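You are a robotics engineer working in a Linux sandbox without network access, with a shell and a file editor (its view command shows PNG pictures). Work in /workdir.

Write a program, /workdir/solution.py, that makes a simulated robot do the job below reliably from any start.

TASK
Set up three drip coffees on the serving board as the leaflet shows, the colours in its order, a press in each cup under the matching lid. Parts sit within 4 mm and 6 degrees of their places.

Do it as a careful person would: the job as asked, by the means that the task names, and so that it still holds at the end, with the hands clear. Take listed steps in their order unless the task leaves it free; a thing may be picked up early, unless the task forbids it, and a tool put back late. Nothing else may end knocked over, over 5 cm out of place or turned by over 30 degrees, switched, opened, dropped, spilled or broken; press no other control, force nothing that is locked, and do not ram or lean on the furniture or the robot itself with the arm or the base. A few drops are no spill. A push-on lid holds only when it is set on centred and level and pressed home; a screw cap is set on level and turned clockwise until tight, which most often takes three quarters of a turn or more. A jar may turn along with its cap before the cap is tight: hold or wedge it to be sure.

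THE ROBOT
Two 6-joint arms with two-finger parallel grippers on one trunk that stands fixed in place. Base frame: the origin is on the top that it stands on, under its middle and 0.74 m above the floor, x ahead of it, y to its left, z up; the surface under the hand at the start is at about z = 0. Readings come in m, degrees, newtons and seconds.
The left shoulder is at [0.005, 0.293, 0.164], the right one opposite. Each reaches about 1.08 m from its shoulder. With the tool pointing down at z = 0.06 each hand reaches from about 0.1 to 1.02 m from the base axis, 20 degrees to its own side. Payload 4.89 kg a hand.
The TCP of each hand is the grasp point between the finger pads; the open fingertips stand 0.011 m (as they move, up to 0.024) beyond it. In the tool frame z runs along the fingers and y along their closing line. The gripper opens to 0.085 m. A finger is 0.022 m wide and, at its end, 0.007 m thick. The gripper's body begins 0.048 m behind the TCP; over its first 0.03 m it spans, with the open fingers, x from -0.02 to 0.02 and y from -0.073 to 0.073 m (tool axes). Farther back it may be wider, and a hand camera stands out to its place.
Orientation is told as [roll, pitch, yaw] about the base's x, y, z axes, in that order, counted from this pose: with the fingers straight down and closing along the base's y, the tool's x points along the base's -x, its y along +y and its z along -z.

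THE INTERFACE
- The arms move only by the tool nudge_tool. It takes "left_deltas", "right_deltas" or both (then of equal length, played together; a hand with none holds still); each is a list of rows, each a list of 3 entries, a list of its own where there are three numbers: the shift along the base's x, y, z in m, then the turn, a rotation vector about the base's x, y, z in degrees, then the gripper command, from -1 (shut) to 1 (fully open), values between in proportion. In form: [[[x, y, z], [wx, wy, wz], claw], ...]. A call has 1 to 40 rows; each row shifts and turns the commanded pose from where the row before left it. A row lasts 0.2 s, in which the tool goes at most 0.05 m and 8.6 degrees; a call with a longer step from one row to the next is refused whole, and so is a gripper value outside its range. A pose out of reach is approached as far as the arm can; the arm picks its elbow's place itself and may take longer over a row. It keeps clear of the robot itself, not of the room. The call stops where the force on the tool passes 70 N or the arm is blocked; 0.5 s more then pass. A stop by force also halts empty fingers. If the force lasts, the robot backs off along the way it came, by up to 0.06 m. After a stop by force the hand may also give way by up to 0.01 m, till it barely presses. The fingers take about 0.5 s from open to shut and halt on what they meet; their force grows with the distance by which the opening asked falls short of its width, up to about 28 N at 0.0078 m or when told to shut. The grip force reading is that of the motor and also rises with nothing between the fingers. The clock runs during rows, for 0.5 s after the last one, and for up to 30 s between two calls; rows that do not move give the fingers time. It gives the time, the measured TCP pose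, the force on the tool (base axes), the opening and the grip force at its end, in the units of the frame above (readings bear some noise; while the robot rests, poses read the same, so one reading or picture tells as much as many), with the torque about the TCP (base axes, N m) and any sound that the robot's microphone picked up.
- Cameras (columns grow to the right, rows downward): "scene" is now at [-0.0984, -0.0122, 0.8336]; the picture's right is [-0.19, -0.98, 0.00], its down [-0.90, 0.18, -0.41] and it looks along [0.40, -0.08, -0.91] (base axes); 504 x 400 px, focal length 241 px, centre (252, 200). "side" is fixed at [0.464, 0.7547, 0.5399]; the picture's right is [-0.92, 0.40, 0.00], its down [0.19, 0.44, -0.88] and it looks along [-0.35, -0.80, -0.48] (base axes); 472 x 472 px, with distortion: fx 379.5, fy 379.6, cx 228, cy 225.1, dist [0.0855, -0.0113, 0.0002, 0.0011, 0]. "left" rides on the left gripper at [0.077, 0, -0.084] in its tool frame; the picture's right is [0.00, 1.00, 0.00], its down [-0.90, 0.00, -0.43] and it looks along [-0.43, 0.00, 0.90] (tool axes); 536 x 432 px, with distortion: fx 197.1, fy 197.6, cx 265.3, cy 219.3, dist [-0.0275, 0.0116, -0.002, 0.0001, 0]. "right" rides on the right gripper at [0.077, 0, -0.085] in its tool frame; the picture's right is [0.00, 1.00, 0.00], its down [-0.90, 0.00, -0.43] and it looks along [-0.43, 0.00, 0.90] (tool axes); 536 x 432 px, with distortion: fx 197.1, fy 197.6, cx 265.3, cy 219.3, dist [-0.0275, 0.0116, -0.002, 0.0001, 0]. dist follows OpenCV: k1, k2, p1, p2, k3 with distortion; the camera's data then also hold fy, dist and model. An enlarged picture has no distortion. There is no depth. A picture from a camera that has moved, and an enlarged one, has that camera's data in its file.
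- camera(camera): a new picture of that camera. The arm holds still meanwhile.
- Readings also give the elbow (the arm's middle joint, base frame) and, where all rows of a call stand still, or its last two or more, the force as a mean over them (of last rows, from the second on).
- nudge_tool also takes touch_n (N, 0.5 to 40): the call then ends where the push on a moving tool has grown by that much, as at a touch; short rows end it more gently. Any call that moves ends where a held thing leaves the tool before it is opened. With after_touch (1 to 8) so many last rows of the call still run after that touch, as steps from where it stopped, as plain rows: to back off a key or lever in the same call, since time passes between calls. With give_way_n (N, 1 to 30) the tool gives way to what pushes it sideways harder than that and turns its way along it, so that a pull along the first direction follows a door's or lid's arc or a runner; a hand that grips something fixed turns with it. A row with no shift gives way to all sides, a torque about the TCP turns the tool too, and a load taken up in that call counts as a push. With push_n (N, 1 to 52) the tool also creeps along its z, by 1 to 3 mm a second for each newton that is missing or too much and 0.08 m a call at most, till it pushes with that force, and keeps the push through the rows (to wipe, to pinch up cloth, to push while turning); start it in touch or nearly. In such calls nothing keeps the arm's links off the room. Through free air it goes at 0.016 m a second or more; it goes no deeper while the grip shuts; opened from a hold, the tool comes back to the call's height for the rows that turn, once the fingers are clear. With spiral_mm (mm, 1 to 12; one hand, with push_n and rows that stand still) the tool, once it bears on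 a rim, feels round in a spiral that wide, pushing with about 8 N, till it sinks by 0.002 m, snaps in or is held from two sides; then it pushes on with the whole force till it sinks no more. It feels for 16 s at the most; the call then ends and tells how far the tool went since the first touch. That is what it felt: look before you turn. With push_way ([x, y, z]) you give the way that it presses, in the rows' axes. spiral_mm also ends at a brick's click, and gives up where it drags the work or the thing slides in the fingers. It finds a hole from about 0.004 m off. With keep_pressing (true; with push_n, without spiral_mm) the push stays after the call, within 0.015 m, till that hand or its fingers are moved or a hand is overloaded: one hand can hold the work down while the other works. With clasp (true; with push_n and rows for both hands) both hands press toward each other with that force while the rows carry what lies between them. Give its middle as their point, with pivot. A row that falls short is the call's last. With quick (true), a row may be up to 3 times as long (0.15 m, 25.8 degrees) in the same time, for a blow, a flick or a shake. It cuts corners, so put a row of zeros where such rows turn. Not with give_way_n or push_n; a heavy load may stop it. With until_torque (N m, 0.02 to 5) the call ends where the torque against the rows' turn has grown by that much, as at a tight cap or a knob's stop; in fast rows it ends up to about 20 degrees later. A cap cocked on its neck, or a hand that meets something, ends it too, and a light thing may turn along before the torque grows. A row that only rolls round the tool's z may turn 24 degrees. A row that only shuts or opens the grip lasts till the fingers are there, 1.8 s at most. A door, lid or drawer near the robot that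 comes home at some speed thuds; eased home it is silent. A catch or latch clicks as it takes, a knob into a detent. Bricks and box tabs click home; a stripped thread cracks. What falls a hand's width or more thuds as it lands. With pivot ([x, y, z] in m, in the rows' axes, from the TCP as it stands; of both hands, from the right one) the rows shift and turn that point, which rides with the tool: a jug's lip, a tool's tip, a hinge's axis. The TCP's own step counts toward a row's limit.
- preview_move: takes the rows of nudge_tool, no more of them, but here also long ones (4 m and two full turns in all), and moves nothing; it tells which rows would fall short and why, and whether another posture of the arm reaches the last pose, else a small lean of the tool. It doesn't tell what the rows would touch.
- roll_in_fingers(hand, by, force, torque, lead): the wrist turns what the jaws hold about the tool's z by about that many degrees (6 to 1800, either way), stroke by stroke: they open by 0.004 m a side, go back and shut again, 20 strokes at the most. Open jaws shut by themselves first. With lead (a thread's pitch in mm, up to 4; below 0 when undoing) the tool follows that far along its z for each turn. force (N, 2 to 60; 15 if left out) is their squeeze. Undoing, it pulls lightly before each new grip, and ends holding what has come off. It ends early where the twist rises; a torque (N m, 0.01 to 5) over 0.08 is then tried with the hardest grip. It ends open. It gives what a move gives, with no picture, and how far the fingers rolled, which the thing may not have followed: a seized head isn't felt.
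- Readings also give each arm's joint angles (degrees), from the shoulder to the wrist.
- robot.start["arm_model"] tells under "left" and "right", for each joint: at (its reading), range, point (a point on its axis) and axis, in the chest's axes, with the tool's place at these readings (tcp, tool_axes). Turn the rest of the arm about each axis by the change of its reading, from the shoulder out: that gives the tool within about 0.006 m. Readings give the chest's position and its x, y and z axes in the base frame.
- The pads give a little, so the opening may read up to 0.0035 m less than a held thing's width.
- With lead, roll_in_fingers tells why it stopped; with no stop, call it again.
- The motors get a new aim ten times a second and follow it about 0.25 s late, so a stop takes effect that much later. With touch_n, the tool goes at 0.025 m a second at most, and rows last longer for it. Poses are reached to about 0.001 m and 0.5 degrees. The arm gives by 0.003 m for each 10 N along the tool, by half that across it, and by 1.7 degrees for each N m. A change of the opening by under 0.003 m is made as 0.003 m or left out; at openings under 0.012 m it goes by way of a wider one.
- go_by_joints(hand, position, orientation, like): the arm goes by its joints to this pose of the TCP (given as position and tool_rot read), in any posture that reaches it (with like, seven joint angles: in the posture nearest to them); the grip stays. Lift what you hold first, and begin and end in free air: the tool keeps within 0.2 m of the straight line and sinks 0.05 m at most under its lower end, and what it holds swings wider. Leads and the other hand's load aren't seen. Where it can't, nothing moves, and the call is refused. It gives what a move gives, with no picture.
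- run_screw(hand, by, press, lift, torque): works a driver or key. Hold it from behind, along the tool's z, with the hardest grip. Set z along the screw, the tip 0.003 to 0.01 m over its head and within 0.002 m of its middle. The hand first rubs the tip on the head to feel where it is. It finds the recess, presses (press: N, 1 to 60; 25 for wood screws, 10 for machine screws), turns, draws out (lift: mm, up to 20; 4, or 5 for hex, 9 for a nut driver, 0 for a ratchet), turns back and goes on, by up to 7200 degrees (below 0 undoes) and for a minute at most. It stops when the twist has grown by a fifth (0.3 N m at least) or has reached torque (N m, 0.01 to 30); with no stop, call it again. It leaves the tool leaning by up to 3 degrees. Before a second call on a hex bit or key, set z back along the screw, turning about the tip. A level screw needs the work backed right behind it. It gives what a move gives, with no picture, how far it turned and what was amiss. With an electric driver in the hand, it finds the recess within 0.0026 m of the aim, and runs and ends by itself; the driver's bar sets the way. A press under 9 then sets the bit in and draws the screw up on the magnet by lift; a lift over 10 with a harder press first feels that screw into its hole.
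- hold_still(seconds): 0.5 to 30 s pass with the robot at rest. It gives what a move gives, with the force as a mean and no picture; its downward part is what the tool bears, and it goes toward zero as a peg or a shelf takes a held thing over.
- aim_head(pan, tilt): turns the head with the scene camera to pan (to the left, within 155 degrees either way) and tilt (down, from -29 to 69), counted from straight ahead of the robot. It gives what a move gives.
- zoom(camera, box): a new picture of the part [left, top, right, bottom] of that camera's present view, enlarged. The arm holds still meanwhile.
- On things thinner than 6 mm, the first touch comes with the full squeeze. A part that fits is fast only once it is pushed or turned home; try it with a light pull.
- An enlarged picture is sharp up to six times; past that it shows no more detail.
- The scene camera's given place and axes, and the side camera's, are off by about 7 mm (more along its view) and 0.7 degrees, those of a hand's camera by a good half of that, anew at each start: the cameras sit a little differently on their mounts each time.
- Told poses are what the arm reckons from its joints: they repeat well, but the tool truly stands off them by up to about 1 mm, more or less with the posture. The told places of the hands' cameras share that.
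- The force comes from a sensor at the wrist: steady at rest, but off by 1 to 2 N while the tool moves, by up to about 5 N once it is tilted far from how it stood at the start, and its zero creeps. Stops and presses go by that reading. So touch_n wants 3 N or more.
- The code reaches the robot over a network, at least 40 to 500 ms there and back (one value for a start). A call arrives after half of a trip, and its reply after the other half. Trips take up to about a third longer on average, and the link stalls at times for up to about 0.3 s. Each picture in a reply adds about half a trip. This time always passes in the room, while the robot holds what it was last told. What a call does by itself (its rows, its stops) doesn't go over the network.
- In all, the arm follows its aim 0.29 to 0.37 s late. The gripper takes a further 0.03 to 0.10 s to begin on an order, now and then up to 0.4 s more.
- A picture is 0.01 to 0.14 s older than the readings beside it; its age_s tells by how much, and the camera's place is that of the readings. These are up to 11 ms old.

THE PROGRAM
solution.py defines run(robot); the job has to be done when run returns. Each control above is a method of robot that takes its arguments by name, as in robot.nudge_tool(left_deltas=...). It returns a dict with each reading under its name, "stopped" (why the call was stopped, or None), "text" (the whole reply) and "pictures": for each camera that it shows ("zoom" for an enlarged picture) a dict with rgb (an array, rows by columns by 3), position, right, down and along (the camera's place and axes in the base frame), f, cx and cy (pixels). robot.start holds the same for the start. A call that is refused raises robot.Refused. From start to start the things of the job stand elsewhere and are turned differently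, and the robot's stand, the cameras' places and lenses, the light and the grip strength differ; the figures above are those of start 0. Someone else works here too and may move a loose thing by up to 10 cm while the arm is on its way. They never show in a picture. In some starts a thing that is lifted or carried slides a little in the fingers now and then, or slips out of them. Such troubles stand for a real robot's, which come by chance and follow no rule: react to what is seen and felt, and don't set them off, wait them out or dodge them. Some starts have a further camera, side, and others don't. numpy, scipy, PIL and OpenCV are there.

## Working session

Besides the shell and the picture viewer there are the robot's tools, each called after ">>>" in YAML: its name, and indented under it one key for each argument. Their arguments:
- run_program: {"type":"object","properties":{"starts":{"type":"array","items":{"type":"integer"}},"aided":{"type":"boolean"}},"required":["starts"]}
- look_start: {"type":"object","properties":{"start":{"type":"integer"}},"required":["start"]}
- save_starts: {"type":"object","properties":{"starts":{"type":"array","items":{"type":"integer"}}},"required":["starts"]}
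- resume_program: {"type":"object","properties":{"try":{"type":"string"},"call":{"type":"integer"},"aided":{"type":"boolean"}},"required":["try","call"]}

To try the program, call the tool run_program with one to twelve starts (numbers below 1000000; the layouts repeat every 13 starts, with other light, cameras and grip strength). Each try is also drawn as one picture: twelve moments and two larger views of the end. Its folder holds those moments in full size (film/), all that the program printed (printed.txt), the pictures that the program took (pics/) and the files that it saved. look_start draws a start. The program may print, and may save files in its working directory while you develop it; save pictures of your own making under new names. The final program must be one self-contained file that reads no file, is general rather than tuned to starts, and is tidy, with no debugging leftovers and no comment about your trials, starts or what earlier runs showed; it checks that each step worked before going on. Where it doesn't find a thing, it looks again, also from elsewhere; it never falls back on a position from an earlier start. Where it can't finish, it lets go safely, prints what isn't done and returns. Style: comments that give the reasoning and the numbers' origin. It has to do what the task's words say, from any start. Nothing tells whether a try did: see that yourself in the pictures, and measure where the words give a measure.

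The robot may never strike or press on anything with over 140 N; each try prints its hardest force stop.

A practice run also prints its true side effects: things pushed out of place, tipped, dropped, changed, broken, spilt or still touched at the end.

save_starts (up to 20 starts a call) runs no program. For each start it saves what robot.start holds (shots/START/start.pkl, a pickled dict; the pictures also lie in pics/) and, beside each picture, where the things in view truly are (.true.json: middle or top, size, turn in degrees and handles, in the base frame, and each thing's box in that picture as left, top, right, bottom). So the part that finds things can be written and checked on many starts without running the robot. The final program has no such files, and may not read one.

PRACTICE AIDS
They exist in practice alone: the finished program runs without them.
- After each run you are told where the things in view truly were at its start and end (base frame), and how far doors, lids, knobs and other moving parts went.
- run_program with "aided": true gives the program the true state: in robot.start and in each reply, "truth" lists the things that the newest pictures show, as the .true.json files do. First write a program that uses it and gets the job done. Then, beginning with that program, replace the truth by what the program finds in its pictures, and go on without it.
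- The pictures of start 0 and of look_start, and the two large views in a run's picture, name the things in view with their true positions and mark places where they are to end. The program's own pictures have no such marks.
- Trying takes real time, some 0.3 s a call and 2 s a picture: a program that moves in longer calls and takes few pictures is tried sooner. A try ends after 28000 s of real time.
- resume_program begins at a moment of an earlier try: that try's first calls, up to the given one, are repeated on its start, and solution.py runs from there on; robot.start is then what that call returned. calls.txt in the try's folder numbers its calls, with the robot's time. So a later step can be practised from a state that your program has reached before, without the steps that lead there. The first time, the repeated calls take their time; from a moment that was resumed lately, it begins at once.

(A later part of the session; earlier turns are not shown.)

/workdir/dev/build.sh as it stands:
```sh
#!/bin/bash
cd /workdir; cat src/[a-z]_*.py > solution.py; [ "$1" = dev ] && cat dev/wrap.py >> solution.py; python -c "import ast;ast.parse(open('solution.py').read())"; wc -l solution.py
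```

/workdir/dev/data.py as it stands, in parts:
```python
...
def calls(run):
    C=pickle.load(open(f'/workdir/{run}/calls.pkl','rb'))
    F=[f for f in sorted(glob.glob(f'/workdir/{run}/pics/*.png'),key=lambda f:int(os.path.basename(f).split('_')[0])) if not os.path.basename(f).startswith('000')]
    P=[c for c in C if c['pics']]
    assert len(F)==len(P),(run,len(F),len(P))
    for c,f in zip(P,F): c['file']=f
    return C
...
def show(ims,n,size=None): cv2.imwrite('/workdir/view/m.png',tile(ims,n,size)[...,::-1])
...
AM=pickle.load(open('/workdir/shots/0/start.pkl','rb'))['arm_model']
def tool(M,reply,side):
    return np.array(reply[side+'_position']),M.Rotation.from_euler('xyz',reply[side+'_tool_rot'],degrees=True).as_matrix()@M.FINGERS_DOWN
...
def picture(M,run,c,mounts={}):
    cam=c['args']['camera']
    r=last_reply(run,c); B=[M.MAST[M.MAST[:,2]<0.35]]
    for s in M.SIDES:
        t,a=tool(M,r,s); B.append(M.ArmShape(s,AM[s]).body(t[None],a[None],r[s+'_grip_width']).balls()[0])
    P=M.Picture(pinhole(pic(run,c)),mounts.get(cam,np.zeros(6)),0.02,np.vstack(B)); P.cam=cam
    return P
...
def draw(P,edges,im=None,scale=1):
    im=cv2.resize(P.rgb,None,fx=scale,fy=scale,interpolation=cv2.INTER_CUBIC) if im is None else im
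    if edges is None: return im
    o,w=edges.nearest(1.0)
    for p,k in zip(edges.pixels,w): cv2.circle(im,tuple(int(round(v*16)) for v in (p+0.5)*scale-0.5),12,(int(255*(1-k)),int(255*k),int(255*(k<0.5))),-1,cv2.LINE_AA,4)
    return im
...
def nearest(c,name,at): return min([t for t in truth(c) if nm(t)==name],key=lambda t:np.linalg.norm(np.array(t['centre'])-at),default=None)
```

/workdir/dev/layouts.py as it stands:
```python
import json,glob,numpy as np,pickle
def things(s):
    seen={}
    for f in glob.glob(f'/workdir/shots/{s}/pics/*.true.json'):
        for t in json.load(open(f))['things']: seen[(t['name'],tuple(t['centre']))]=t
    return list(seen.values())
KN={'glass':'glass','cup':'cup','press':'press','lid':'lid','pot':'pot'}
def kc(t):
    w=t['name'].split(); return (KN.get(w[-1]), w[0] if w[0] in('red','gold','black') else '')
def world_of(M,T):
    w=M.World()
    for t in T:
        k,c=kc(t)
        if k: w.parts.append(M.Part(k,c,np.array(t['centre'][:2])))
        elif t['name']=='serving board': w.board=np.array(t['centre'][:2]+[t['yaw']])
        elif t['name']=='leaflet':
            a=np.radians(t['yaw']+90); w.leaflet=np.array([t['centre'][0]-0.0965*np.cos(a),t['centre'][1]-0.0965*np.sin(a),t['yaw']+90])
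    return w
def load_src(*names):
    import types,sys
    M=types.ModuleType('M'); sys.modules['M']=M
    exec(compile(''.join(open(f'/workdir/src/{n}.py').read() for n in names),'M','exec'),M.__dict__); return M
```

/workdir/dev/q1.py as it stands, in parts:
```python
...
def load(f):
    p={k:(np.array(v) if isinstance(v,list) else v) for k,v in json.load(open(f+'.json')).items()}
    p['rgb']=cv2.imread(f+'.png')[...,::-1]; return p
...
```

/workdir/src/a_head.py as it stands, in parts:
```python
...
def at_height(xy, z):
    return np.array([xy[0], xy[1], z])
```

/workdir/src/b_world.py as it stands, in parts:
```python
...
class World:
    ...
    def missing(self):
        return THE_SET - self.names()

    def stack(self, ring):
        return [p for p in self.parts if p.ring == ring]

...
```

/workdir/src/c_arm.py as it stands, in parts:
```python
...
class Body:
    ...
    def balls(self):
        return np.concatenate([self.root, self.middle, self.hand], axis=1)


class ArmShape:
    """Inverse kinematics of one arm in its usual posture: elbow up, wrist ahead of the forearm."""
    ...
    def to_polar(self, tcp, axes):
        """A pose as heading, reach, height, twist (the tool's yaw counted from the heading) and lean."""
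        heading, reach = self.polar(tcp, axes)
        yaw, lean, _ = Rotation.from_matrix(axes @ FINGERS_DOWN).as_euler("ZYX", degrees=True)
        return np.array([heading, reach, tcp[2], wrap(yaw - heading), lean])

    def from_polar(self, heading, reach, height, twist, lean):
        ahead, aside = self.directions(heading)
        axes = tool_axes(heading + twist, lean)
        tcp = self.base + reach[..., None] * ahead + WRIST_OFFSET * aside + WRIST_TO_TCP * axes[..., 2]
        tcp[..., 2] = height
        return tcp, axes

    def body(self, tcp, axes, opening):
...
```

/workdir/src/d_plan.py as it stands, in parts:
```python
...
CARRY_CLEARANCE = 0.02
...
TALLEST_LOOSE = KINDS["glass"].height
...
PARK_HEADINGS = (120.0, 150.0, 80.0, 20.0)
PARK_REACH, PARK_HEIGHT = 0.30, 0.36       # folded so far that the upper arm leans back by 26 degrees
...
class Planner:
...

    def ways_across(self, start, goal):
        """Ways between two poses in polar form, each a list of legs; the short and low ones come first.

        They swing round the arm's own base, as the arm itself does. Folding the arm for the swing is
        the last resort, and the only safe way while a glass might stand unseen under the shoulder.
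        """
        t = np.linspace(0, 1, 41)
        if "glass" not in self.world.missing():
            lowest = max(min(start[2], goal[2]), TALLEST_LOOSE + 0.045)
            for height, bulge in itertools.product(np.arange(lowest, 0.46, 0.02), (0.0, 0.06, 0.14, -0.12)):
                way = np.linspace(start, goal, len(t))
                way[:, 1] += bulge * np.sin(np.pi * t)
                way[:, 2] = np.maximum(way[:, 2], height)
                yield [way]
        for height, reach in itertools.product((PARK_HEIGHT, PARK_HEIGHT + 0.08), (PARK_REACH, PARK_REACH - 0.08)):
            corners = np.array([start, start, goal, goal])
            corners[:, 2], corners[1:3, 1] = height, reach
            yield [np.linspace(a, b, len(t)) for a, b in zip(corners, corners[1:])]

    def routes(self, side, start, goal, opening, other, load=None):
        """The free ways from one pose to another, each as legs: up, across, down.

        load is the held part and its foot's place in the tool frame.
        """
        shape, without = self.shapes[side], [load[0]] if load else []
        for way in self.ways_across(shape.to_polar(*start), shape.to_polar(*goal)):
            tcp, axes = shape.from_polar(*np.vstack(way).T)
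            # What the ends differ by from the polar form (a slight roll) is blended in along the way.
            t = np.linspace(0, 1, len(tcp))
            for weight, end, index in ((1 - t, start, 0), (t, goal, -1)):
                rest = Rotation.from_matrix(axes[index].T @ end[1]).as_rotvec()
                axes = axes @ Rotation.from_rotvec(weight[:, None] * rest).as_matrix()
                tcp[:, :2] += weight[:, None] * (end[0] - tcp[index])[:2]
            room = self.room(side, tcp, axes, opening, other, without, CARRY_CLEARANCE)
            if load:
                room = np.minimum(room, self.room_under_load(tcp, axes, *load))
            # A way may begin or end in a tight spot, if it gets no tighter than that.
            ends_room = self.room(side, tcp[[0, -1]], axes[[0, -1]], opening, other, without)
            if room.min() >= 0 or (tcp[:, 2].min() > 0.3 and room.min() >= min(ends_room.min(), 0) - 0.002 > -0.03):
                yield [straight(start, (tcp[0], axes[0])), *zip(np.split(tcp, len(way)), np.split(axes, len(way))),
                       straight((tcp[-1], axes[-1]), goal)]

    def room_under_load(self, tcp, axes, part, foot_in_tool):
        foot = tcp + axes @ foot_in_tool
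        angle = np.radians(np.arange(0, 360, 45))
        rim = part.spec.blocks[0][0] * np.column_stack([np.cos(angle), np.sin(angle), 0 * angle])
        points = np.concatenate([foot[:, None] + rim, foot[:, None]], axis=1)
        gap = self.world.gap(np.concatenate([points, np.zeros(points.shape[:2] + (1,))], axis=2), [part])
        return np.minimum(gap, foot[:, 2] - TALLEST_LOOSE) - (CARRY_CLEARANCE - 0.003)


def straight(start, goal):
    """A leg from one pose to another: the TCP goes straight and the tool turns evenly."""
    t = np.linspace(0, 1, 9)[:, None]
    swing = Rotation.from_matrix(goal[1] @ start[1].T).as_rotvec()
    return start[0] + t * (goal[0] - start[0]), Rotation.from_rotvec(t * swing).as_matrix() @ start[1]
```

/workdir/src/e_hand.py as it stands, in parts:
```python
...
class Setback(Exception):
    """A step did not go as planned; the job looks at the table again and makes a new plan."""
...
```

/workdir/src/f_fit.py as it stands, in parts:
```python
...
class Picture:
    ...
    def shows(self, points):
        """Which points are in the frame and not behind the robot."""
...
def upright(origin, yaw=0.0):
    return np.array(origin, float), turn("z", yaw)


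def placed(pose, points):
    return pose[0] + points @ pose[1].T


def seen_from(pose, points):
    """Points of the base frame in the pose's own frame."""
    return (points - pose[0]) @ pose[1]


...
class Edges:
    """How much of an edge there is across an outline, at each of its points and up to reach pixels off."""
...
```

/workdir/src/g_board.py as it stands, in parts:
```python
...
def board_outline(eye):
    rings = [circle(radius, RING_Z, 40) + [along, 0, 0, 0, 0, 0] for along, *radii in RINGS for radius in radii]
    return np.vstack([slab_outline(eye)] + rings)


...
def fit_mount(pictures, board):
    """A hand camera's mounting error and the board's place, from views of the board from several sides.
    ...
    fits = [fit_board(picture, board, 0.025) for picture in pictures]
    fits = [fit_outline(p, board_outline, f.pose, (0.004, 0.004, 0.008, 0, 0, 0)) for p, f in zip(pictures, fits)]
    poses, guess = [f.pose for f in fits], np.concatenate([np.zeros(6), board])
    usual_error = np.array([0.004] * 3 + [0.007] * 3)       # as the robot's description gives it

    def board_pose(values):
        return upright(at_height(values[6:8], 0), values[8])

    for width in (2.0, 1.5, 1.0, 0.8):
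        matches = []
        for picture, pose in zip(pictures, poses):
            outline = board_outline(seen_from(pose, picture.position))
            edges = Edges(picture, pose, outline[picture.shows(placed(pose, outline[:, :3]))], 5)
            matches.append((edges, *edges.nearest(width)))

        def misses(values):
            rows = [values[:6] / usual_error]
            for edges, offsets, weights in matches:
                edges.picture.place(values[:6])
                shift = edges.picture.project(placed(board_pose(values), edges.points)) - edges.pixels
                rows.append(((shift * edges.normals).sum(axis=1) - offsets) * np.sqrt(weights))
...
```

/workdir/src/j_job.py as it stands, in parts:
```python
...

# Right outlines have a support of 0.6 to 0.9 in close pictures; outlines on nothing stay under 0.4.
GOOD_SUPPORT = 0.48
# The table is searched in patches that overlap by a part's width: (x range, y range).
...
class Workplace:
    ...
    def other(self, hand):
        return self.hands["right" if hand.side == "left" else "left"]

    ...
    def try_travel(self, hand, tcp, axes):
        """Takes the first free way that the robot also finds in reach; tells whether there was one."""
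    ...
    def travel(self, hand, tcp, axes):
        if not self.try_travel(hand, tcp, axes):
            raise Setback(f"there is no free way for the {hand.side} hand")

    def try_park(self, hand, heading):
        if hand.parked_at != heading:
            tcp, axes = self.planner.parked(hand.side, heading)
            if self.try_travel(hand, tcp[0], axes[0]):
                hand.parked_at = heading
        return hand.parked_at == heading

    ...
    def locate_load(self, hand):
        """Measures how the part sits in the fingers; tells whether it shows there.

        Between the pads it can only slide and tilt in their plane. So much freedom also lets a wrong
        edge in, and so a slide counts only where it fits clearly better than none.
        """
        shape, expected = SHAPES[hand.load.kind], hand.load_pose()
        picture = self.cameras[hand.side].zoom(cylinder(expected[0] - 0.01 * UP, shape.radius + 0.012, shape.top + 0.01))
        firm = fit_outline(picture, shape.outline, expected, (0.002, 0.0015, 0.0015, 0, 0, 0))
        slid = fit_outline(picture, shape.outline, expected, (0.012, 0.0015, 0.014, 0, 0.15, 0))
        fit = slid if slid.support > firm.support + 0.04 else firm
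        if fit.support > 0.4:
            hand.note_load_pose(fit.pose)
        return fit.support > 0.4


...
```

>>> run_program:
  starts: [0,1]
  aided: true

```text
start 0: the program ran to its end; ended at 513 s after 347 calls; force stops 0; side effects: none; picture: runs/016_start0/film.png
truly, at the start (base frame, m): serving board middle [0.267, -0.089, 0.01], turned -91.0 degrees; coffee glass middle [0.523, 0.252, 0.039], turned -136.0 degrees; gold phin cup middle [0.403, -0.036, 0.032], turned -134.0 degrees; phin press middle [0.413, -0.428, 0.023], turned -4.0 degrees; gold phin lid middle [0.243, -0.577, 0.019], turned 49.0 degrees; coffee glass middle [0.401, 0.18, 0.039], turned 109.0 degrees; black phin cup middle [0.156, 0.317, 0.032], turned -84.0 degrees; phin press middle [0.266, -0.446, 0.023], turned 77.0 degrees; black phin lid middle [0.087, -0.274, 0.019], turned 97.0 degrees; coffee glass middle [0.117, 0.086, 0.039], turned -10.0 degrees; red phin cup middle [0.087, -0.147, 0.032], turned 50.0 degrees; phin press middle [0.398, -0.628, 0.023], turned 58.0 degrees; red phin lid middle [0.411, -0.295, 0.019], turned -46.0 degrees; sugar pot middle [0.258, -0.354, 0.031], turned 126.0 degrees; leaflet middle [0.616, -0.167, 0.133], turned -90.0 degrees; burner ear middle [0.241, -1.126, 0.05], turned 90.0 degrees
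truly, at the end (base frame, m): serving board middle [0.267, -0.089, 0.01], turned -91.0 degrees; coffee glass middle [0.267, -0.147, 0.047], turned -174.0 degrees; gold phin cup middle [0.269, 0.042, 0.111], turned -134.0 degrees; phin press middle [0.325, -0.387, 0.023], turned -3.0 degrees; gold phin lid middle [0.243, -0.577, 0.019], turned 49.0 degrees; coffee glass middle [0.268, -0.052, 0.047], turned 79.0 degrees; black phin cup middle [0.268, -0.053, 0.111], turned -94.0 degrees; phin press middle [0.266, -0.446, 0.023], turned 77.0 degrees; black phin lid middle [0.087, -0.274, 0.019], turned 97.0 degrees; coffee glass middle [0.269, 0.041, 0.047], turned 10.0 degrees; red phin cup middle [0.267, -0.147, 0.111], turned 59.0 degrees; phin press middle [0.398, -0.628, 0.023], turned 58.0 degrees; red phin lid middle [0.411, -0.295, 0.019], turned -46.0 degrees; sugar pot middle [0.258, -0.354, 0.031], turned 126.0 degrees
Setback: the seat for the press does not show where it was.
Setback: the seat for the press does not show where it was.
Setback: the seat for the press does not show where it was.
Setback: there is no free way for the left hand.
Setback: the seat for the press does not show where it was.
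Not done: press, press, press, gold lid, black lid, red lid, pot.
real 502

start 1: the program ran to its end; ended at 500 s after 314 calls; force stops 0; side effects: none; picture: runs/016_start1/film.png
truly, at the start (base frame, m): serving board middle [0.15, 0.077, 0.01], turned 94.0 degrees; coffee glass middle [0.298, 0.325, 0.039], turned -6.0 degrees; gold phin cup middle [0.416, 0.367, 0.032], turned 37.0 degrees; phin press middle [0.163, -0.344, 0.023], turned -100.0 degrees; gold phin lid middle [0.053, -0.189, 0.019], turned 90.0 degrees; coffee glass middle [0.189, 0.353, 0.039], turned 135.0 degrees; black phin cup middle [0.394, 0.523, 0.032], turned 0.0 degrees; phin press middle [0.309, -0.233, 0.023], turned -67.0 degrees; black phin lid middle [0.457, -0.175, 0.019], turned -53.0 degrees; coffee glass middle [0.26, 0.52, 0.039], turned 47.0 degrees; red phin cup middle [0.307, 0.175, 0.032], turned -151.0 degrees; phin press middle [0.388, -0.276, 0.023], turned 80.0 degrees; red phin lid middle [0.318, -0.43, 0.019], turned -10.0 degrees; sugar pot middle [0.306, -0.07, 0.031], turned -39.0 degrees; leaflet middle [0.62, 0.087, 0.133], turned -90.0 degrees
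truly, at the end (base frame, m): serving board middle [0.15, 0.077, 0.01], turned 94.0 degrees; coffee glass middle [0.147, 0.134, 0.047], turned -55.0 degrees; gold phin cup middle [0.157, -0.054, 0.111], turned -34.0 degrees; phin press middle [0.163, -0.344, 0.023], turned -100.0 degrees; gold phin lid middle [0.053, -0.189, 0.019], turned 90.0 degrees; coffee glass middle [0.158, -0.053, 0.047], turned 135.0 degrees; black phin cup middle [0.152, 0.041, 0.111], turned -14.0 degrees; phin press middle [0.157, -0.054, 0.127], turned -67.0 degrees; black phin lid middle [0.457, -0.175, 0.019], turned -53.0 degrees; coffee glass middle [0.152, 0.041, 0.047], turned -42.0 degrees; red phin cup middle [0.146, 0.134, 0.111], turned -161.0 degrees; phin press middle [0.383, -0.264, 0.023], turned 77.0 degrees; red phin lid middle [0.318, -0.43, 0.019], turned -10.0 degrees; sugar pot middle [0.306, -0.07, 0.031], turned -39.0 degrees; burner ear middle [0.241, -0.926, 0.05], turned 90.0 degrees; burner ear middle [0.239, -1.004, 0.05], turned -90.0 degrees
Setback: the seat for the press does not show where it was.
Setback: the seat for the press does not show where it was.
Setback: the right hand was stopped: stopped in row 6 (right hand): the held thing left the tool; the commanded pose is now the measured one.
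Setback: the seat for the press does not show where it was.
Setback: there is no free way for the left hand.
Setback: there is no free way for the left hand.
Setback: the seat for the press does not show where it was.
Not done: press, press, gold lid, black lid, red lid, pot.
real 489
```

```bash
cd /workdir && cut -c1-220 runs/016_start1/log.txt | head -120
```

```text
[9]   note ['gold lid', 'press', 'red lid', 'press', 'press'] missing {'glass': 3, 'pot': 1, 'red cup': 1, 'gold cup': 1, 'black cup': 1, 'black lid': 1} extra {}
[10]   note ['pot', 'red cup', 'gold lid', 'press', 'glass', 'press'] missing {'glass': 2, 'gold cup': 1, 'black cup': 1, 'black lid': 1} extra {}
[11]   note ['glass', 'glass'] missing {'glass': 1, 'gold cup': 1, 'black cup': 1, 'black lid': 1} extra {}
[12]   note ['press', 'black lid', 'red lid', 'press'] missing {'glass': 1, 'gold cup': 1, 'black cup': 1} extra {}
[13]   note ['pot', 'red cup', 'press', 'black lid'] missing {'glass': 1, 'gold cup': 1, 'black cup': 1} extra {}
[14]   note ['black cup', 'gold cup', 'glass', 'glass'] missing {'glass': 1} extra {}
[17]   note ['black cup', 'glass', 'gold cup', 'glass'] missing {} extra {}
[18]   note ['gold cup'] missing {} extra {}
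[19]   note ['black cup', 'glass', 'gold cup', 'glass'] missing {} extra {}
[28] mount 3 (array([ 0.0007,  0.0047,  0.0036, -0.0022, -0.0049,  0.0019]), array([ 0.1506,  0.0778, 93.8991]), np.float64(0.8371436845015136))
[39] mount 3 (array([ 0.0024,  0.005 , -0.0105,  0.016 ,  0.0061, -0.0024]), array([ 0.1484,  0.0761, 94.074 ]), np.float64(0.5898484502787849))
[39] SURVEYED ['gold', 'black', 'red'] [ 0.1484  0.0761 94.074 ] [0.5234 0.0744 0.8242] [('gold lid', [0.054, -0.208]), ('press', [0.315, -0.252]), ('red lid', [0.325, -0.453]), ('press', [0.395, -0.296]), ('press', [0.1
[39] PLAN glass [0.2936 0.3205] -> 2 [0.1443 0.134 ] left park 120.0 lean 0.0 10.0 -40.0 0.2
[44]   note ['gold cup', 'red cup', 'glass', 'glass'] missing {} extra {}
[46]   fit glass sup 0.55 shift [0.4 0.5] true-me [ 0.1 -1.9  0. ] tilt 0
[53]   take True 0.0567
[56]   seat 0.91 [2.6 1.9]
[57]   load firm 0.47 slid 0.53 off [-1.6  1.4 -0.4] tilt 0.1 w 0.0567 true-me [-0.9 -1.1 -0.7] tilt 0
[62]   lowered True [ 0.5 -0.3  0.3] touch
[65]   fit glass sup 0.71 shift [ 0.6 -0.8] true-me [-0.5 -1.1  0. ] tilt 0
[65] PLAN glass [0.2538 0.5148] -> 1 [0.151  0.0402] left park 120.0 lean 12.0 40.0 -50.0 1.3
[68]   note ['glass', 'black cup'] missing {} extra {}
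[70]   fit glass sup 0.57 shift [-0.1  0.6] true-me [ 0.6 -1.   0. ] tilt 0
[77]   take True 0.058
[80]   seat 0.86 [2.2 2.2]
[81]   load firm 0.57 slid 0.67 off [-1.2  2.5 -0.1] tilt 0.3 w 0.058 true-me [-1.2 -1.4 -0.3] tilt 0
[83]   lowered True [0.6 0.2 0.4] touch
[86]   fit glass sup 0.74 shift [-0.1 -0.3] true-me [-1.1 -1.1  0. ] tilt 0
[86] PLAN glass [0.1886 0.3535] -> 0 [ 0.1577 -0.0536] left park 120.0 lean 36.0 -50.0 -50.0 3.4
[89]   note ['glass'] missing {} extra {}
[91]   fit glass sup 0.88 shift [0.1 0.1] true-me [-1.1 -1.   0. ] tilt 0
[95]   take True 0.0583
[98]   seat 0.69 [1.  1.6]
[99]   load firm 0.82 slid 0.82 off [ 0.2  1.4 -0.7] tilt 0.1 w 0.0583 true-me [-1.1 -1.2  0.5] tilt 0
[102]   lowered True [ 0.3 -0.1 -0.2] touch
[105]   fit glass sup 0.80 shift [ 0.2 -0.2] true-me [-0.8 -0.8  0. ] tilt 0
[105] PLAN red cup [0.3078 0.175 ] -> 2 [0.1443 0.134 ] left park 120.0 lean 0.0 -30.0 -40.0 0.1
[108]   note ['red cup', 'pot'] missing {} extra {}
[110]   fit red cup sup 0.68 shift [-0.2  0.3] true-me [-0.5 -0.8  0. ] tilt 0
[114]   take True 0.0595
[117]   fit glass sup 0.79 shift [-0.2 -0. ] true-me [-0.3 -1.1  0. ] tilt 0
[117]   seat 0.79 [3.  1.1]
[118]   load firm 0.84 slid 0.84 off [ 0.4  1.3 -0.2] tilt 0.2 w 0.0595 true-me [-1.7 -1.2  0.2] tilt 0
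[121]   lowered True [ 0.  -0.5 -0.3] touch
[124]   fit red cup sup 0.74 shift [-0.1 -0.2] true-me [-1.1 -0.8  0. ] tilt 0
[124] PLAN gold cup [0.4167 0.3692] -> 0 [ 0.1577 -0.0536] left park 120.0 lean 0.0 10.0 -60.0 0.2
[127]   note ['gold cup', 'black cup'] missing {} extra {}
[129]   fit gold cup sup 0.76 shift [0.2 0.9] true-me [-0.5 -2.   0. ] tilt 0
[134]   take True 0.0592
[137]   fit glass sup 0.76 shift [-0.7 -0.3] true-me [-0.2 -0.5  0. ] tilt 0
[137]   seat 0.76 [0.5 1.1]
[138]   load firm 0.85 slid 0.86 off [-0.2  1.2 -0.3] tilt 0.3 w 0.0592 true-me [-1.5 -0.9  0.8] tilt 0
[143]   lowered True [ 0.8 -0.4 -0.1] touch
[146]   fit gold cup sup 0.69 shift [ 0.7 -0.6] true-me [-1.8 -0.9  0. ] tilt 0
[146] PLAN black cup [0.3939 0.524 ] -> 1 [0.151  0.0402] left park 120.0 lean 0.0 40.0 30.0 0.8
[149]   note ['black cup'] missing {} extra {}
[151]   fit black cup sup 0.66 shift [-0.4  0.2] true-me [-0.3 -1.1  0. ] tilt 0
[156]   take True 0.0583
[159]   fit glass sup 0.79 shift [-1.2 -0.1] true-me [ 0.1 -1.   0. ] tilt 0
[159]   seat 0.79 [0.9 1.8]
[160]   load firm 0.77 slid 0.79 off [-0.3  1.2 -0.6] tilt 0.2 w 0.0583 true-me [ 0.3 -1.4  0.4] tilt 0
[162]   lowered True [ 0.2  0.3 -0.3] touch
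[165]   fit black cup sup 0.71 shift [0.7 0.5] true-me [-0.7 -1.5  0. ] tilt 0
[165] PLAN press [ 0.3154 -0.252 ] -> 0 [ 0.1577 -0.0536] left park 150.0 lean 0.0 -60.0 -60.0 0.3
[170]   note ['black lid', 'press', 'press', 'press'] missing {} extra {}
[172]   fit press sup 0.63 shift [0.9 0.6] true-me [-1.5 -1.6  0. ] tilt 0
[176]   take True 0.0121
[179]   fit gold cup sup 0.69 shift [-0.8  0.3] true-me [-1.  -1.2  0. ] tilt 0
[179]   seat 0.69 [0.3 0.8]
[180]   load firm 0.62 slid 0.62 off [ 0.9  1.1 -0.1] tilt 0.0 w 0.0121 true-me [-1.2 -0.9 -0.2] tilt 0
[183]   lowered True [ 0.4 -0.  -0.1] touch
[186]   fit press sup 0.64 shift [0.3 0.1] true-me [-1.3 -1.3  0. ] tilt 0
[186] PLAN press [ 0.3882 -0.2748] -> 1 [0.151  0.0402] left park 150.0 lean 0.0 -60.0 -60.0 0.0
[189]   note ['black lid', 'red lid', 'press'] missing {} extra {}
[191]   fit press sup 0.66 shift [0.2 0.1] true-me [-0.5 -1.   0. ] tilt 0
[195]   take True 0.0115
[198]   fit glass sup 0.17 shift [0.2 0.1] true-me [-0.1 -1.1  0. ] tilt 0
[198]   seat 0.17 None
[198] SETBACK the seat for the press does not show where it was
[212]   note ['gold lid', 'red lid', 'press'] missing {'press': 1, 'pot': 1, 'black lid': 1} extra {}
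[213]   note ['pot', 'gold lid'] missing {'press': 1, 'black lid': 1} extra {}
[214]   note [] missing {'press': 1, 'black lid': 1} extra {}
[215]   note ['red lid', 'press', 'press'] missing {'black lid': 1} extra {}
[216]   note ['pot', 'black lid'] missing {} extra {}
[217]   note [] missing {} extra {}
[217] SURVEYED ['gold', 'black', 'red'] [ 0.1484  0.0761 94.074 ] [0.5234 0.0744 0.8242] [('gold lid', [0.056, -0.209]), ('red lid', [0.327, -0.454]), ('press', [0.17, -0.366]), ('pot', [0.312, -0.087]), ('press', [0.398
[217] PLAN press [ 0.3983 -0.2956] -> 1 [0.151  0.0402] right park 120.0 lean 0.0 0.0 60.0 0.7
[220]   note ['black lid', 'red lid', 'press'] missing {} extra {}
[222]   fit press sup 0.67 shift [0.7 0.2] true-me [1.1 0.  0. ] tilt 0
[228]   take True 0.0115
[231]   fit glass sup 0.22 shift [ 0.1 -0. ] true-me [-0. -1.  0.] tilt 0
[231]   seat 0.22 None
[231] SETBACK the seat for the press does not show where it was
[234]   !! nudge_tool heard: thud / stopped in row 6 (right hand): the held thing left the tool; the commanded pose is now the measured one
[234] SETBACK the right hand was stopped: stopped in row 6 (right hand): the held thing left the tool; the commanded pose is now the measured one
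[240]   note ['gold lid', 'press', 'red lid', 'press'] missing {'pot': 1, 'black lid': 1} extra {}
[241]   note ['pot', 'gold lid'] missing {'black lid': 1} extra {}
[242]   note [] missing {'black lid': 1} extra {}
[243]   note ['black lid', 'red lid', 'press', 'press'] missing {} extra {}
[244]   note ['pot', 'press', 'black lid'] missing {} extra {}
[245]   note [] missing {} extra {}
[245] SURVEYED ['gold', 'black', 'red'] [ 0.1484  0.0761 94.074 ] [0.5234 0.0744 0.8242] [('gold lid', [0.051, -0.207]), ('press', [0.388, -0.282]), ('red lid', [0.323, -0.452]), ('press', [0.165, -0.365]), ('pot', [0.30
[245] PLAN press [ 0.3884 -0.2816] -> 1 [0.151  0.0402] right park 120.0 lean 12.0 10.0 50.0 1.2
[248]   note ['red lid', 'press'] missing {} extra {}
[250]   fit press sup 0.79 shift [1.  0.2] true-me [ 1.2 -0.1  0. ] tilt 0
[255]   take True 0.0121
[258]   fit glass sup 0.23 shift [-3.  -3.1] true-me [3.  2.1 0. ] tilt 0
[258]   seat 0.23 None
[258] SETBACK the seat for the press does not show where it was
[269]   note ['gold lid', 'press', 'red lid', 'press'] missing {'pot': 1, 'black lid': 1} extra {}
[270]   note ['pot', 'gold lid', 'press'] missing {'black lid': 1} extra {}
[271]   note [] missing {'black lid': 1} extra {}
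[272]   note ['press', 'red lid', 'black lid'] missing {} extra {}
[273]   note ['pot', 'press', 'black lid'] missing {} extra {}
[274]   note [] missing {} extra {}
[274] SURVEYED ['gold', 'black', 'red'] [ 0.1484  0.0761 94.074 ] [0.5234 0.0744 0.8242] [('gold lid', [0.054, -0.208]), ('press', [0.391, -0.283]), ('red lid', [0.325, -0.454]), ('press', [0.168, -0.366]), ('pot', [0.31
[274] PLAN press [ 0.3912 -0.2827] -> 2 [0.1443 0.134 ] left park 120.0 lean 12.0 -50.0 -50.0 1.5
[274] SETBACK there is no free way for the left hand
[278]   note ['gold lid', 'red lid', 'press'] missing {'press': 1, 'pot': 1, 'black lid': 1} extra {}
[279]   note ['pot', 'gold lid', 'press'] missing {'black lid': 1} extra {}
```

```bash
cd /workdir && sed -i 's/return \[p for p in self.parts if p.ring == ring\]/return sorted((p for p in self.parts if p.ring == ring), key=lambda p: p.z)/' src/b_world.py && cat > /tmp/a.py <<'E'
import sys; sys.path.insert(0,'/workdir/dev')
from data import *
np.set_printoptions(precision=3,suppress=True,linewidth=200)
C=pickle.load(open('runs/016_start1/calls.pkl','rb'))
for c in C:
    if 226<=c['n']<=236:
        r=c['reply']; rows=c['args'].get('right_deltas',[])
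        print(c['n'],c['name'],c['tag'][:3],r.get('time_s'),r.get('right_position'),r.get('right_grip_width'),len(rows),[ (t['centre'],t['tilt']) for t in r.get('truth',[]) if 'press' in t['name'] and t['centre'][0]>0.2 and t['centre'][1]>-0.33])
        if c['n']==234: print(np.cumsum([x[0] for x in rows],0))
E
python /tmp/a.py; grep -n "mount\|SETBACK\|!!" runs/016_start0/log.txt | cut -c1-200; grep -B3 "no free way" runs/016_start*/log.txt | cut -c1-250
```

```text
226 nudge_tool ('lower', 'take', 'carry_out') 365.7 [0.3873, -0.2749, 0.0542] 0.04 5 [([0.388, -0.275, 0.023], 0)]
227 nudge_tool ('set_opening', 'take', 'carry_out') 367.1 [0.3873, -0.275, 0.0544] 0.0115 1 [([0.388, -0.275, 0.023], 0)]
228 nudge_tool ('follow', 'go', 'take') 369.1 [0.387, -0.2749, 0.083] 0.0115 6 [([0.388, -0.275, 0.052], 0)]
229 preview_move ('try_travel', 'travel', 'put') None None None 17 [([0.388, -0.275, 0.053], 0)]
230 nudge_tool ('follow', 'try_travel', 'travel') 373.8 [0.1899, 0.1067, 0.2228] 0.0115 18 []
231 zoom ('locate', 'locate_seat', 'put') None None None 0 []
232 preview_move ('try_travel', 'travel', 'get_clear') None None None 13 []
233 nudge_tool ('follow', 'try_travel', 'travel') 377.9 [0.3876, -0.2754, 0.1542] 0.0115 14 [([0.388, -0.275, 0.123], 0)]
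234 nudge_tool ('lower', 'get_clear', 'run') 379.6 [0.3873, -0.2753, 0.1262] 0.0 22 [([0.383, -0.263, 0.024], 2)]
[[ 0.     0.    -0.005]
 [ 0.     0.    -0.01 ]
 [ 0.     0.    -0.015]
 [ 0.     0.    -0.02 ]
 [ 0.     0.    -0.025]
 [ 0.     0.    -0.03 ]
 [ 0.     0.    -0.035]
 [ 0.     0.    -0.04 ]
 [ 0.     0.    -0.045]
 [ 0.     0.    -0.05 ]
 [ 0.     0.    -0.055]
 [ 0.     0.    -0.06 ]
 [ 0.     0.    -0.065]
 [ 0.     0.    -0.07 ]
 [ 0.     0.    -0.075]
 [ 0.     0.    -0.08 ]
 [ 0.     0.    -0.085]
 [ 0.     0.    -0.09 ]
 [ 0.     0.    -0.095]
 [ 0.     0.    -0.1  ]
 [ 0.     0.    -0.105]
 [ 0.     0.    -0.11 ]]
235 preview_move ('try_travel', 'try_park', 'park_both') None None None 20 [([0.384, -0.263, 0.023], 0)]
236 nudge_tool ('follow', 'try_travel', 'try_park') 384.8 [0.0256, -0.7468, 0.3597] 0.0 21 [([0.384, -0.263, 0.023], 0)]
13:[37] mount 3 (array([ 0.0035, -0.0022, -0.0029, -0.0018,  0.0011, -0.0033]), array([  0.2677,  -0.0892, 268.7926]), np.float64(0.9218242061186454))
14:[48] mount 3 (array([-0.001 ,  0.0032,  0.0016,  0.0047, -0.0047, -0.0101]), array([  0.2672,  -0.0879, 269.2284]), np.float64(0.8594037010171616))
73:[181] SETBACK the seat for the press does not show where it was
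98:[231] SETBACK the seat for the press does not show where it was
118:[272] SETBACK the seat for the press does not show where it was
133:[302] SETBACK there is no free way for the left hand
153:[340] SETBACK the seat for the press does not show where it was
runs/016_start0/log.txt-[300]   note ['red lid'] missing {} extra {}
runs/016_start0/log.txt-[300] SURVEYED ['gold', 'black', 'red'] [  0.2672  -0.0879 269.2284] [ 0.5067 -0.1637 -0.2168] [('pot', [0.258, -0.353]), ('black lid', [0.073, -0.271]), ('press', [0.266, -0.445]), ('press', [0.325, -0.387]), ('red lid', [0.4
runs/016_start0/log.txt-[300] PLAN press [ 0.325 -0.387] -> 0 [0.2689 0.0421] left park 150.0 lean 12.0 10.0 -40.0 2.3
runs/016_start0/log.txt:[302] SETBACK there is no free way for the left hand
--
runs/016_start1/log.txt-[274]   note [] missing {} extra {}
runs/016_start1/log.txt-[274] SURVEYED ['gold', 'black', 'red'] [ 0.1484  0.0761 94.074 ] [0.5234 0.0744 0.8242] [('gold lid', [0.054, -0.208]), ('press', [0.391, -0.283]), ('red lid', [0.325, -0.454]), ('press', [0.168, -0.366]), ('pot', [0.31, -0.0
runs/016_start1/log.txt-[274] PLAN press [ 0.3912 -0.2827] -> 2 [0.1443 0.134 ] left park 120.0 lean 12.0 -50.0 -50.0 1.5
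runs/016_start1/log.txt:[274] SETBACK there is no free way for the left hand
--
runs/016_start1/log.txt-[283] PLAN press [ 0.3939 -0.2835] -> 2 [0.1443 0.134 ] left park 120.0 lean 0.0 -50.0 -50.0 2.1
runs/016_start1/log.txt-[284]   !! preview_move left hand would fall short: row 19, 20, 21 (row 19: the arm would meet the other arm; short by 0.019 m and 0.0 degrees; another posture of the arm reaches the last pose)
runs/016_start1/log.txt-[285]   !! preview_move left hand would fall short: row 20, 21, 22, 23 (row 20: the arm would meet the other arm; short by 0.014 m and 0.0 degrees; another posture of the arm reaches the last pose)
runs/016_start1/log.txt:[285] SETBACK there is no free way for the left hand
```

```bash
cd /workdir && cat > /tmp/a.py <<'E'
import sys; sys.path.insert(0,'/workdir/dev')
from data import *
np.set_printoptions(precision=3,suppress=True,linewidth=200)
M=load_src('a_head','b_world','c_arm','d_plan')
SH={h:M.ArmShape(h,AM[h]) for h in M.SIDES}
for run in ('runs/016_start1','runs/016_start0'):
  C=pickle.load(open(run+'/calls.pkl','rb'))
  for c in C:
    if c['name']=='preview_move' and 'short' in c['reply']['text']:
        r=[k for k in C if k['n']<c['n'] and 'left_position' in k['reply']][-1]['reply']
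        side='left' if 'left_deltas' in c['args'] else 'right'; o='right' if side=='left' else 'left'
        t,a=tool(M,r,side); to,ao=tool(M,r,o); O=SH[o].body(to[None],ao[None],0.085).balls()
        print(c['n'],c['reply']['text'][:120],to)
        for i,row in enumerate(c['args'][side+'_deltas']):
            t=t+row[0]; a=M.Rotation.from_rotvec(row[1],degrees=True).as_matrix()@a
            B=SH[side].body(t[None],a[None],0.04).balls()
            D=np.linalg.norm(B[0][:,None,:3]-O[0][None,:,:3],axis=2)-B[0][:,None,3]-O[0][None,:,3]; k=np.unravel_index(D.argmin(),D.shape)
            if D.min()<0.09: print('  row',i+1,t,round(D.min(),3),k,B[0][k[0]],O[0][k[1]])
E
python /tmp/a.py
```

```text
284 left hand would fall short: row 19, 20, 21 (row 19: the arm would meet the other arm; short by 0.019 m and 0.0 degrees;  [ 0.026 -0.748  0.361]
  row 17 [ 0.426 -0.248  0.314] 0.058 (np.int64(38), np.int64(19)) [ 0.402 -0.218  0.556  0.044] [ 0.288 -0.335  0.545  0.062]
  row 18 [ 0.395 -0.283  0.314] 0.013 (np.int64(38), np.int64(19)) [ 0.373 -0.252  0.556  0.044] [ 0.288 -0.335  0.545  0.062]
  row 19 [ 0.395 -0.283  0.272] 0.014 (np.int64(40), np.int64(19)) [ 0.396 -0.284  0.534  0.044] [ 0.288 -0.335  0.545  0.062]
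  row 20 [ 0.395 -0.283  0.207] 0.036 (np.int64(40), np.int64(19)) [ 0.396 -0.284  0.469  0.044] [ 0.288 -0.335  0.545  0.062]
  row 21 [ 0.395 -0.283  0.194] 0.043 (np.int64(40), np.int64(19)) [ 0.396 -0.284  0.456  0.044] [ 0.288 -0.335  0.545  0.062]
285 left hand would fall short: row 20, 21, 22, 23 (row 20: the arm would meet the other arm; short by 0.014 m and 0.0 degre [ 0.026 -0.748  0.361]
  row 17 [ 0.282 -0.124  0.36 ] 0.074 (np.int64(41), np.int64(21)) [ 0.283 -0.125  0.562  0.044] [ 0.199 -0.283  0.545  0.062]
  row 18 [ 0.326 -0.186  0.36 ] 0.043 (np.int64(41), np.int64(20)) [ 0.327 -0.187  0.562  0.044] [ 0.244 -0.309  0.545  0.062]
  row 19 [ 0.37  -0.248  0.36 ] 0.015 (np.int64(41), np.int64(19)) [ 0.371 -0.249  0.562  0.044] [ 0.288 -0.335  0.545  0.062]
  row 20 [ 0.395 -0.283  0.36 ] 0.014 (np.int64(41), np.int64(19)) [ 0.396 -0.284  0.562  0.044] [ 0.288 -0.335  0.545  0.062]
  row 21 [ 0.395 -0.283  0.316] 0.014 (np.int64(38), np.int64(19)) [ 0.373 -0.252  0.558  0.044] [ 0.288 -0.335  0.545  0.062]
  row 22 [ 0.395 -0.283  0.238] 0.022 (np.int64(40), np.int64(19)) [ 0.396 -0.284  0.5    0.044] [ 0.288 -0.335  0.545  0.062]
  row 23 [ 0.395 -0.283  0.194] 0.043 (np.int64(40), np.int64(19)) [ 0.396 -0.284  0.456  0.044] [ 0.288 -0.335  0.545  0.062]
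```

```bash
cd /workdir && python - <<'E'
s=open('src/d_plan.py').read()
a=s.index('    def ways_across'); b=s.index('    def room_under_load')
s=s[:a]+'''    def ways_across(self, start, goal):
        """Ways between two poses in polar form, each a list of legs; the short and low ones come first.

        They swing round the arm's own base, as the arm itself does. Folding the arm for the swing is
        the last resort, and the only safe way while a glass might stand unseen under the shoulder.
        """
        t = np.linspace(0, 1, 41)
        if "glass" not in self.world.missing():
            lowest = max(min(start[2], goal[2]), TALLEST_LOOSE + 0.045)
            for height in np.arange(lowest, 0.46, 0.02):
                for arch, bulge in itertools.product((0.0, 0.1), (0.0, 0.06, -0.12, 0.14)):
                    way = np.linspace(start, goal, len(t))
                    way[:, 2] = np.maximum(way[:, 2], height)
                    way[:, 1:3] += np.sin(np.pi * t)[:, None] * [bulge, arch]
                    yield [way]
        for height, reach in itertools.product((PARK_HEIGHT, PARK_HEIGHT + 0.08), (PARK_REACH, PARK_REACH - 0.08)):
            corners = np.array([start, start, goal, goal])
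            corners[:, 2], corners[1:3, 1] = height, reach
            yield [np.linspace(a, b, len(t)) for a, b in zip(corners, corners[1:])]

    def routes(self, side, start, goal, opening, other, load=None):
        """The free ways from one pose to another, each as legs: up, across, down.

        load is the held part and its foot's place in the tool frame.
        """
        shape, without = self.shapes[side], [load[0]] if load else []
        for way in self.ways_across(shape.to_polar(*start), shape.to_polar(*goal)):
            tcp, axes = shape.from_polar(*np.vstack(way).T)
            # What the ends differ by from the polar form (a slight roll) is blended in along the way.
            t = np.linspace(0, 1, len(tcp))
            for weight, end, index in ((1 - t, start, 0), (t, goal, -1)):
                rest = Rotation.from_matrix(axes[index].T @ end[1]).as_rotvec()
                axes = axes @ Rotation.from_rotvec(weight[:, None] * rest).as_matrix()
                tcp[:, :2] += weight[:, None] * (end[0] - tcp[index])[:2]
            room = self.room(side, tcp, axes, opening, other, without, CARRY_CLEARANCE)
            if load:
                room = np.minimum(room, self.room_under_load(tcp, axes, *load))
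            # A high way may lead out of a tight spot, if it gets no tighter than that.
            tight = np.clip(room[0] - 0.002, -0.03, 0) if tcp[:, 2].min() > 0.3 else 0
            down = straight((tcp[-1], axes[-1]), goal)
            if room.min() >= tight and self.room(side, *down, opening, other, without).min() > -0.004:
                yield [straight(start, (tcp[0], axes[0])), *zip(np.split(tcp, len(way)), np.split(axes, len(way))), down]

'''+s[b:]
open('src/d_plan.py','w').write(s)
def sub(f,a,b):
    s=open(f).read(); assert s.count(a)==1,(f,a,s.count(a)); open(f,'w').write(s.replace(a,b))
sub('src/j_job.py','''        if not self.try_travel(hand, tcp, axes):
            raise Setback(f"there is no free way for the {hand.side} hand")
''','''        """As try_travel, but the other arm makes way if need be."""
        if not self.try_travel(hand, tcp, axes):
            idle = self.other(hand)
            headings = [heading for heading in PARK_HEADINGS if heading != idle.parked_at]
            if not any(self.try_park(idle, heading) and self.try_travel(hand, tcp, axes) for heading in headings):
                raise Setback(f"there is no free way for the {hand.side} hand")
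''')
sub('src/j_job.py','GOOD_SUPPORT = 0.48','GOOD_SUPPORT = 0.4')
sub('src/j_job.py','outlines on nothing stay under 0.4','wrong ones stay under 0.3')
sub('src/j_job.py','Right outlines have a support of 0.6 to 0.9','Right outlines have a support of 0.5 to 0.9')
sub('src/j_job.py','(0.002, 0.0015, 0.0015, 0, 0, 0)','(0.002, 0.0025, 0.0015, 0, 0, 0)')
sub('src/j_job.py','(0.012, 0.0015, 0.014, 0, 0.15, 0)','(0.012, 0.0025, 0.014, 0, 0.15, 0)')
E
cat >> dev/data.py <<'E'
def bytag(run,*tags): return [c for c in calls(run) if c['pics'] and c['name']=='zoom' and all(t in c['tag'] for t in tags)]
E
cat > /tmp/a.py <<'E'
import sys; sys.path.insert(0,'/workdir/dev')
from data import *
np.set_printoptions(precision=4,suppress=True,linewidth=200)
M=load_src('a_head','b_world','c_arm','d_plan','f_fit','g_board')
run='runs/016_start1'; ims=[]
for side in M.SIDES:
    P=[picture(M,run,c) for c in bytag(run,'measure_board') if c['args']['camera']==side]
    m,b,s=M.fit_mount(P,np.array([0.151,0.064,94])); print(m,b,s)
    for p in P:
        o=M.board_outline(M.seen_from(M.upright(M.at_height(b,0),b[2]),p.position)); pose=M.upright(M.at_height(b,0),b[2])
        e=M.Edges(p,pose,o[p.shows(M.placed(pose,o[:,:3]))],3); ims.append(draw(p,e)); print(p.position,e.nearest(0.8)[1].mean())
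show(ims,3)
E
python /tmp/a.py
```

```text
[ 0.0007  0.0047  0.0036 -0.0022 -0.0049  0.0019] [ 0.1506  0.0778 93.8992] 0.8371421304516292
[0.1348 0.0388 0.2432] 0.8690888258928571
[0.2176 0.04   0.369 ] 0.8377911404954986
[0.16   0.09   0.2432] 0.8491882629280372
[ 0.0023  0.0042 -0.0109  0.0137  0.0057  0.0007] [ 0.1483  0.0764 93.9049] 0.6484228723529077
[0.1328 0.1106 0.2549] 0.8898820350408757
[0.2118 0.1045 0.3818] 0.8975274123018859
[0.1583 0.0451 0.255 ] 0.7913121690834797
```

View /workdir/view/m.png

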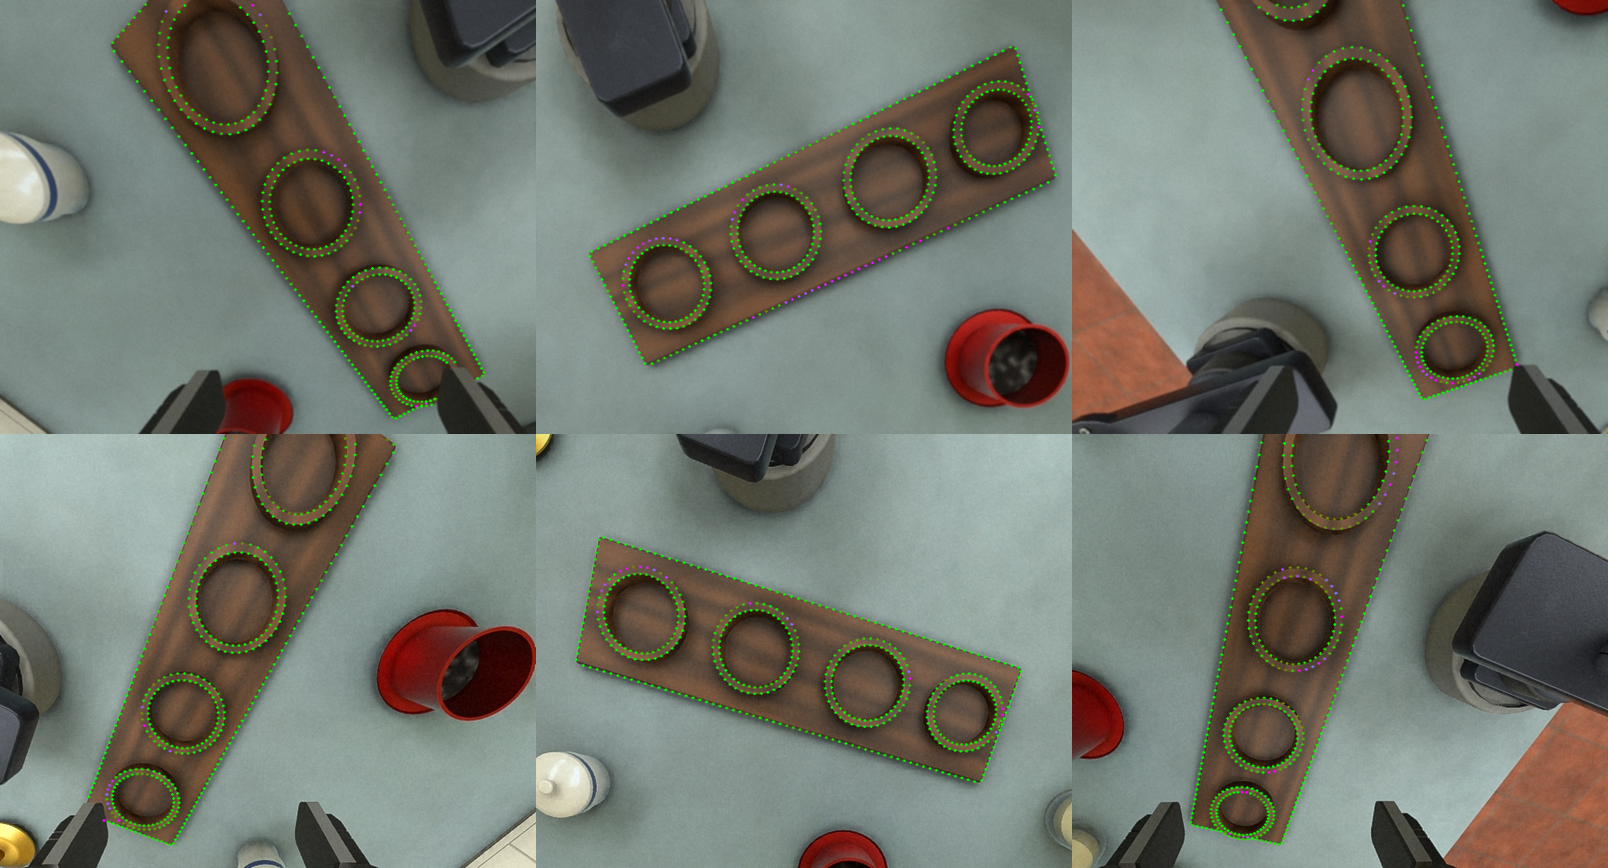

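```bash
cd /workdir && python - <<'E'
def sub(f,a,b):
    s=open(f).read(); assert s.count(a)==1,(f,a,s.count(a)); open(f,'w').write(s.replace(a,b))
sub('src/g_board.py','for width in (2.0, 1.5, 1.0, 0.8):','for width in (3.0, 3.0, 2.0, 2.0, 1.5, 1.0, 1.0, 0.8):')
sub('src/g_board.py','outline[:, :3]))], 5)','outline[:, :3]))], 7)')
E
sed -i 's/^show(ims,3)//' /tmp/a.py; time python /tmp/a.py; ls runs/016_start1 runs/016_start1/film; ls runs/016_start1/pics | tail -4; dev/build.sh dev
```

```text
[ 0.0007  0.0047  0.0036 -0.0022 -0.0049  0.0019] [ 0.1506  0.0778 93.8992] 0.8360303252788825
[0.1348 0.0388 0.2432] 0.8690925978791004
[0.2176 0.04   0.369 ] 0.8377848418159305
[0.16   0.09   0.2432] 0.8488544406834697
[ 0.0023  0.0035 -0.0113  0.0114  0.0053  0.0039] [ 0.1483  0.0766 93.7239] 0.8767854469348723
[0.1323 0.1114 0.255 ] 0.8989709467413127
[0.2111 0.1041 0.3821] 0.895231188795366
[0.1586 0.0443 0.2551] 0.8775722725501838
runs/016_start1:
calls.pkl
calls.txt
film
film.png
log.txt
pics
printed.txt
solution.py

runs/016_start1/film:
00_0s.png
01_22s.png
02_52s.png
03_91s.png
04_120s.png
05_154s.png
06_195s.png
07_240s.png
08_301s.png
09_385s.png
10_434s.png
11_500s.png
337_zoom.json
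337_zoom.png
346_zoom.json
346_zoom.png
1666 solution.py
real	0m1.472s
user	0m2.632s
sys	0m0.104s
```

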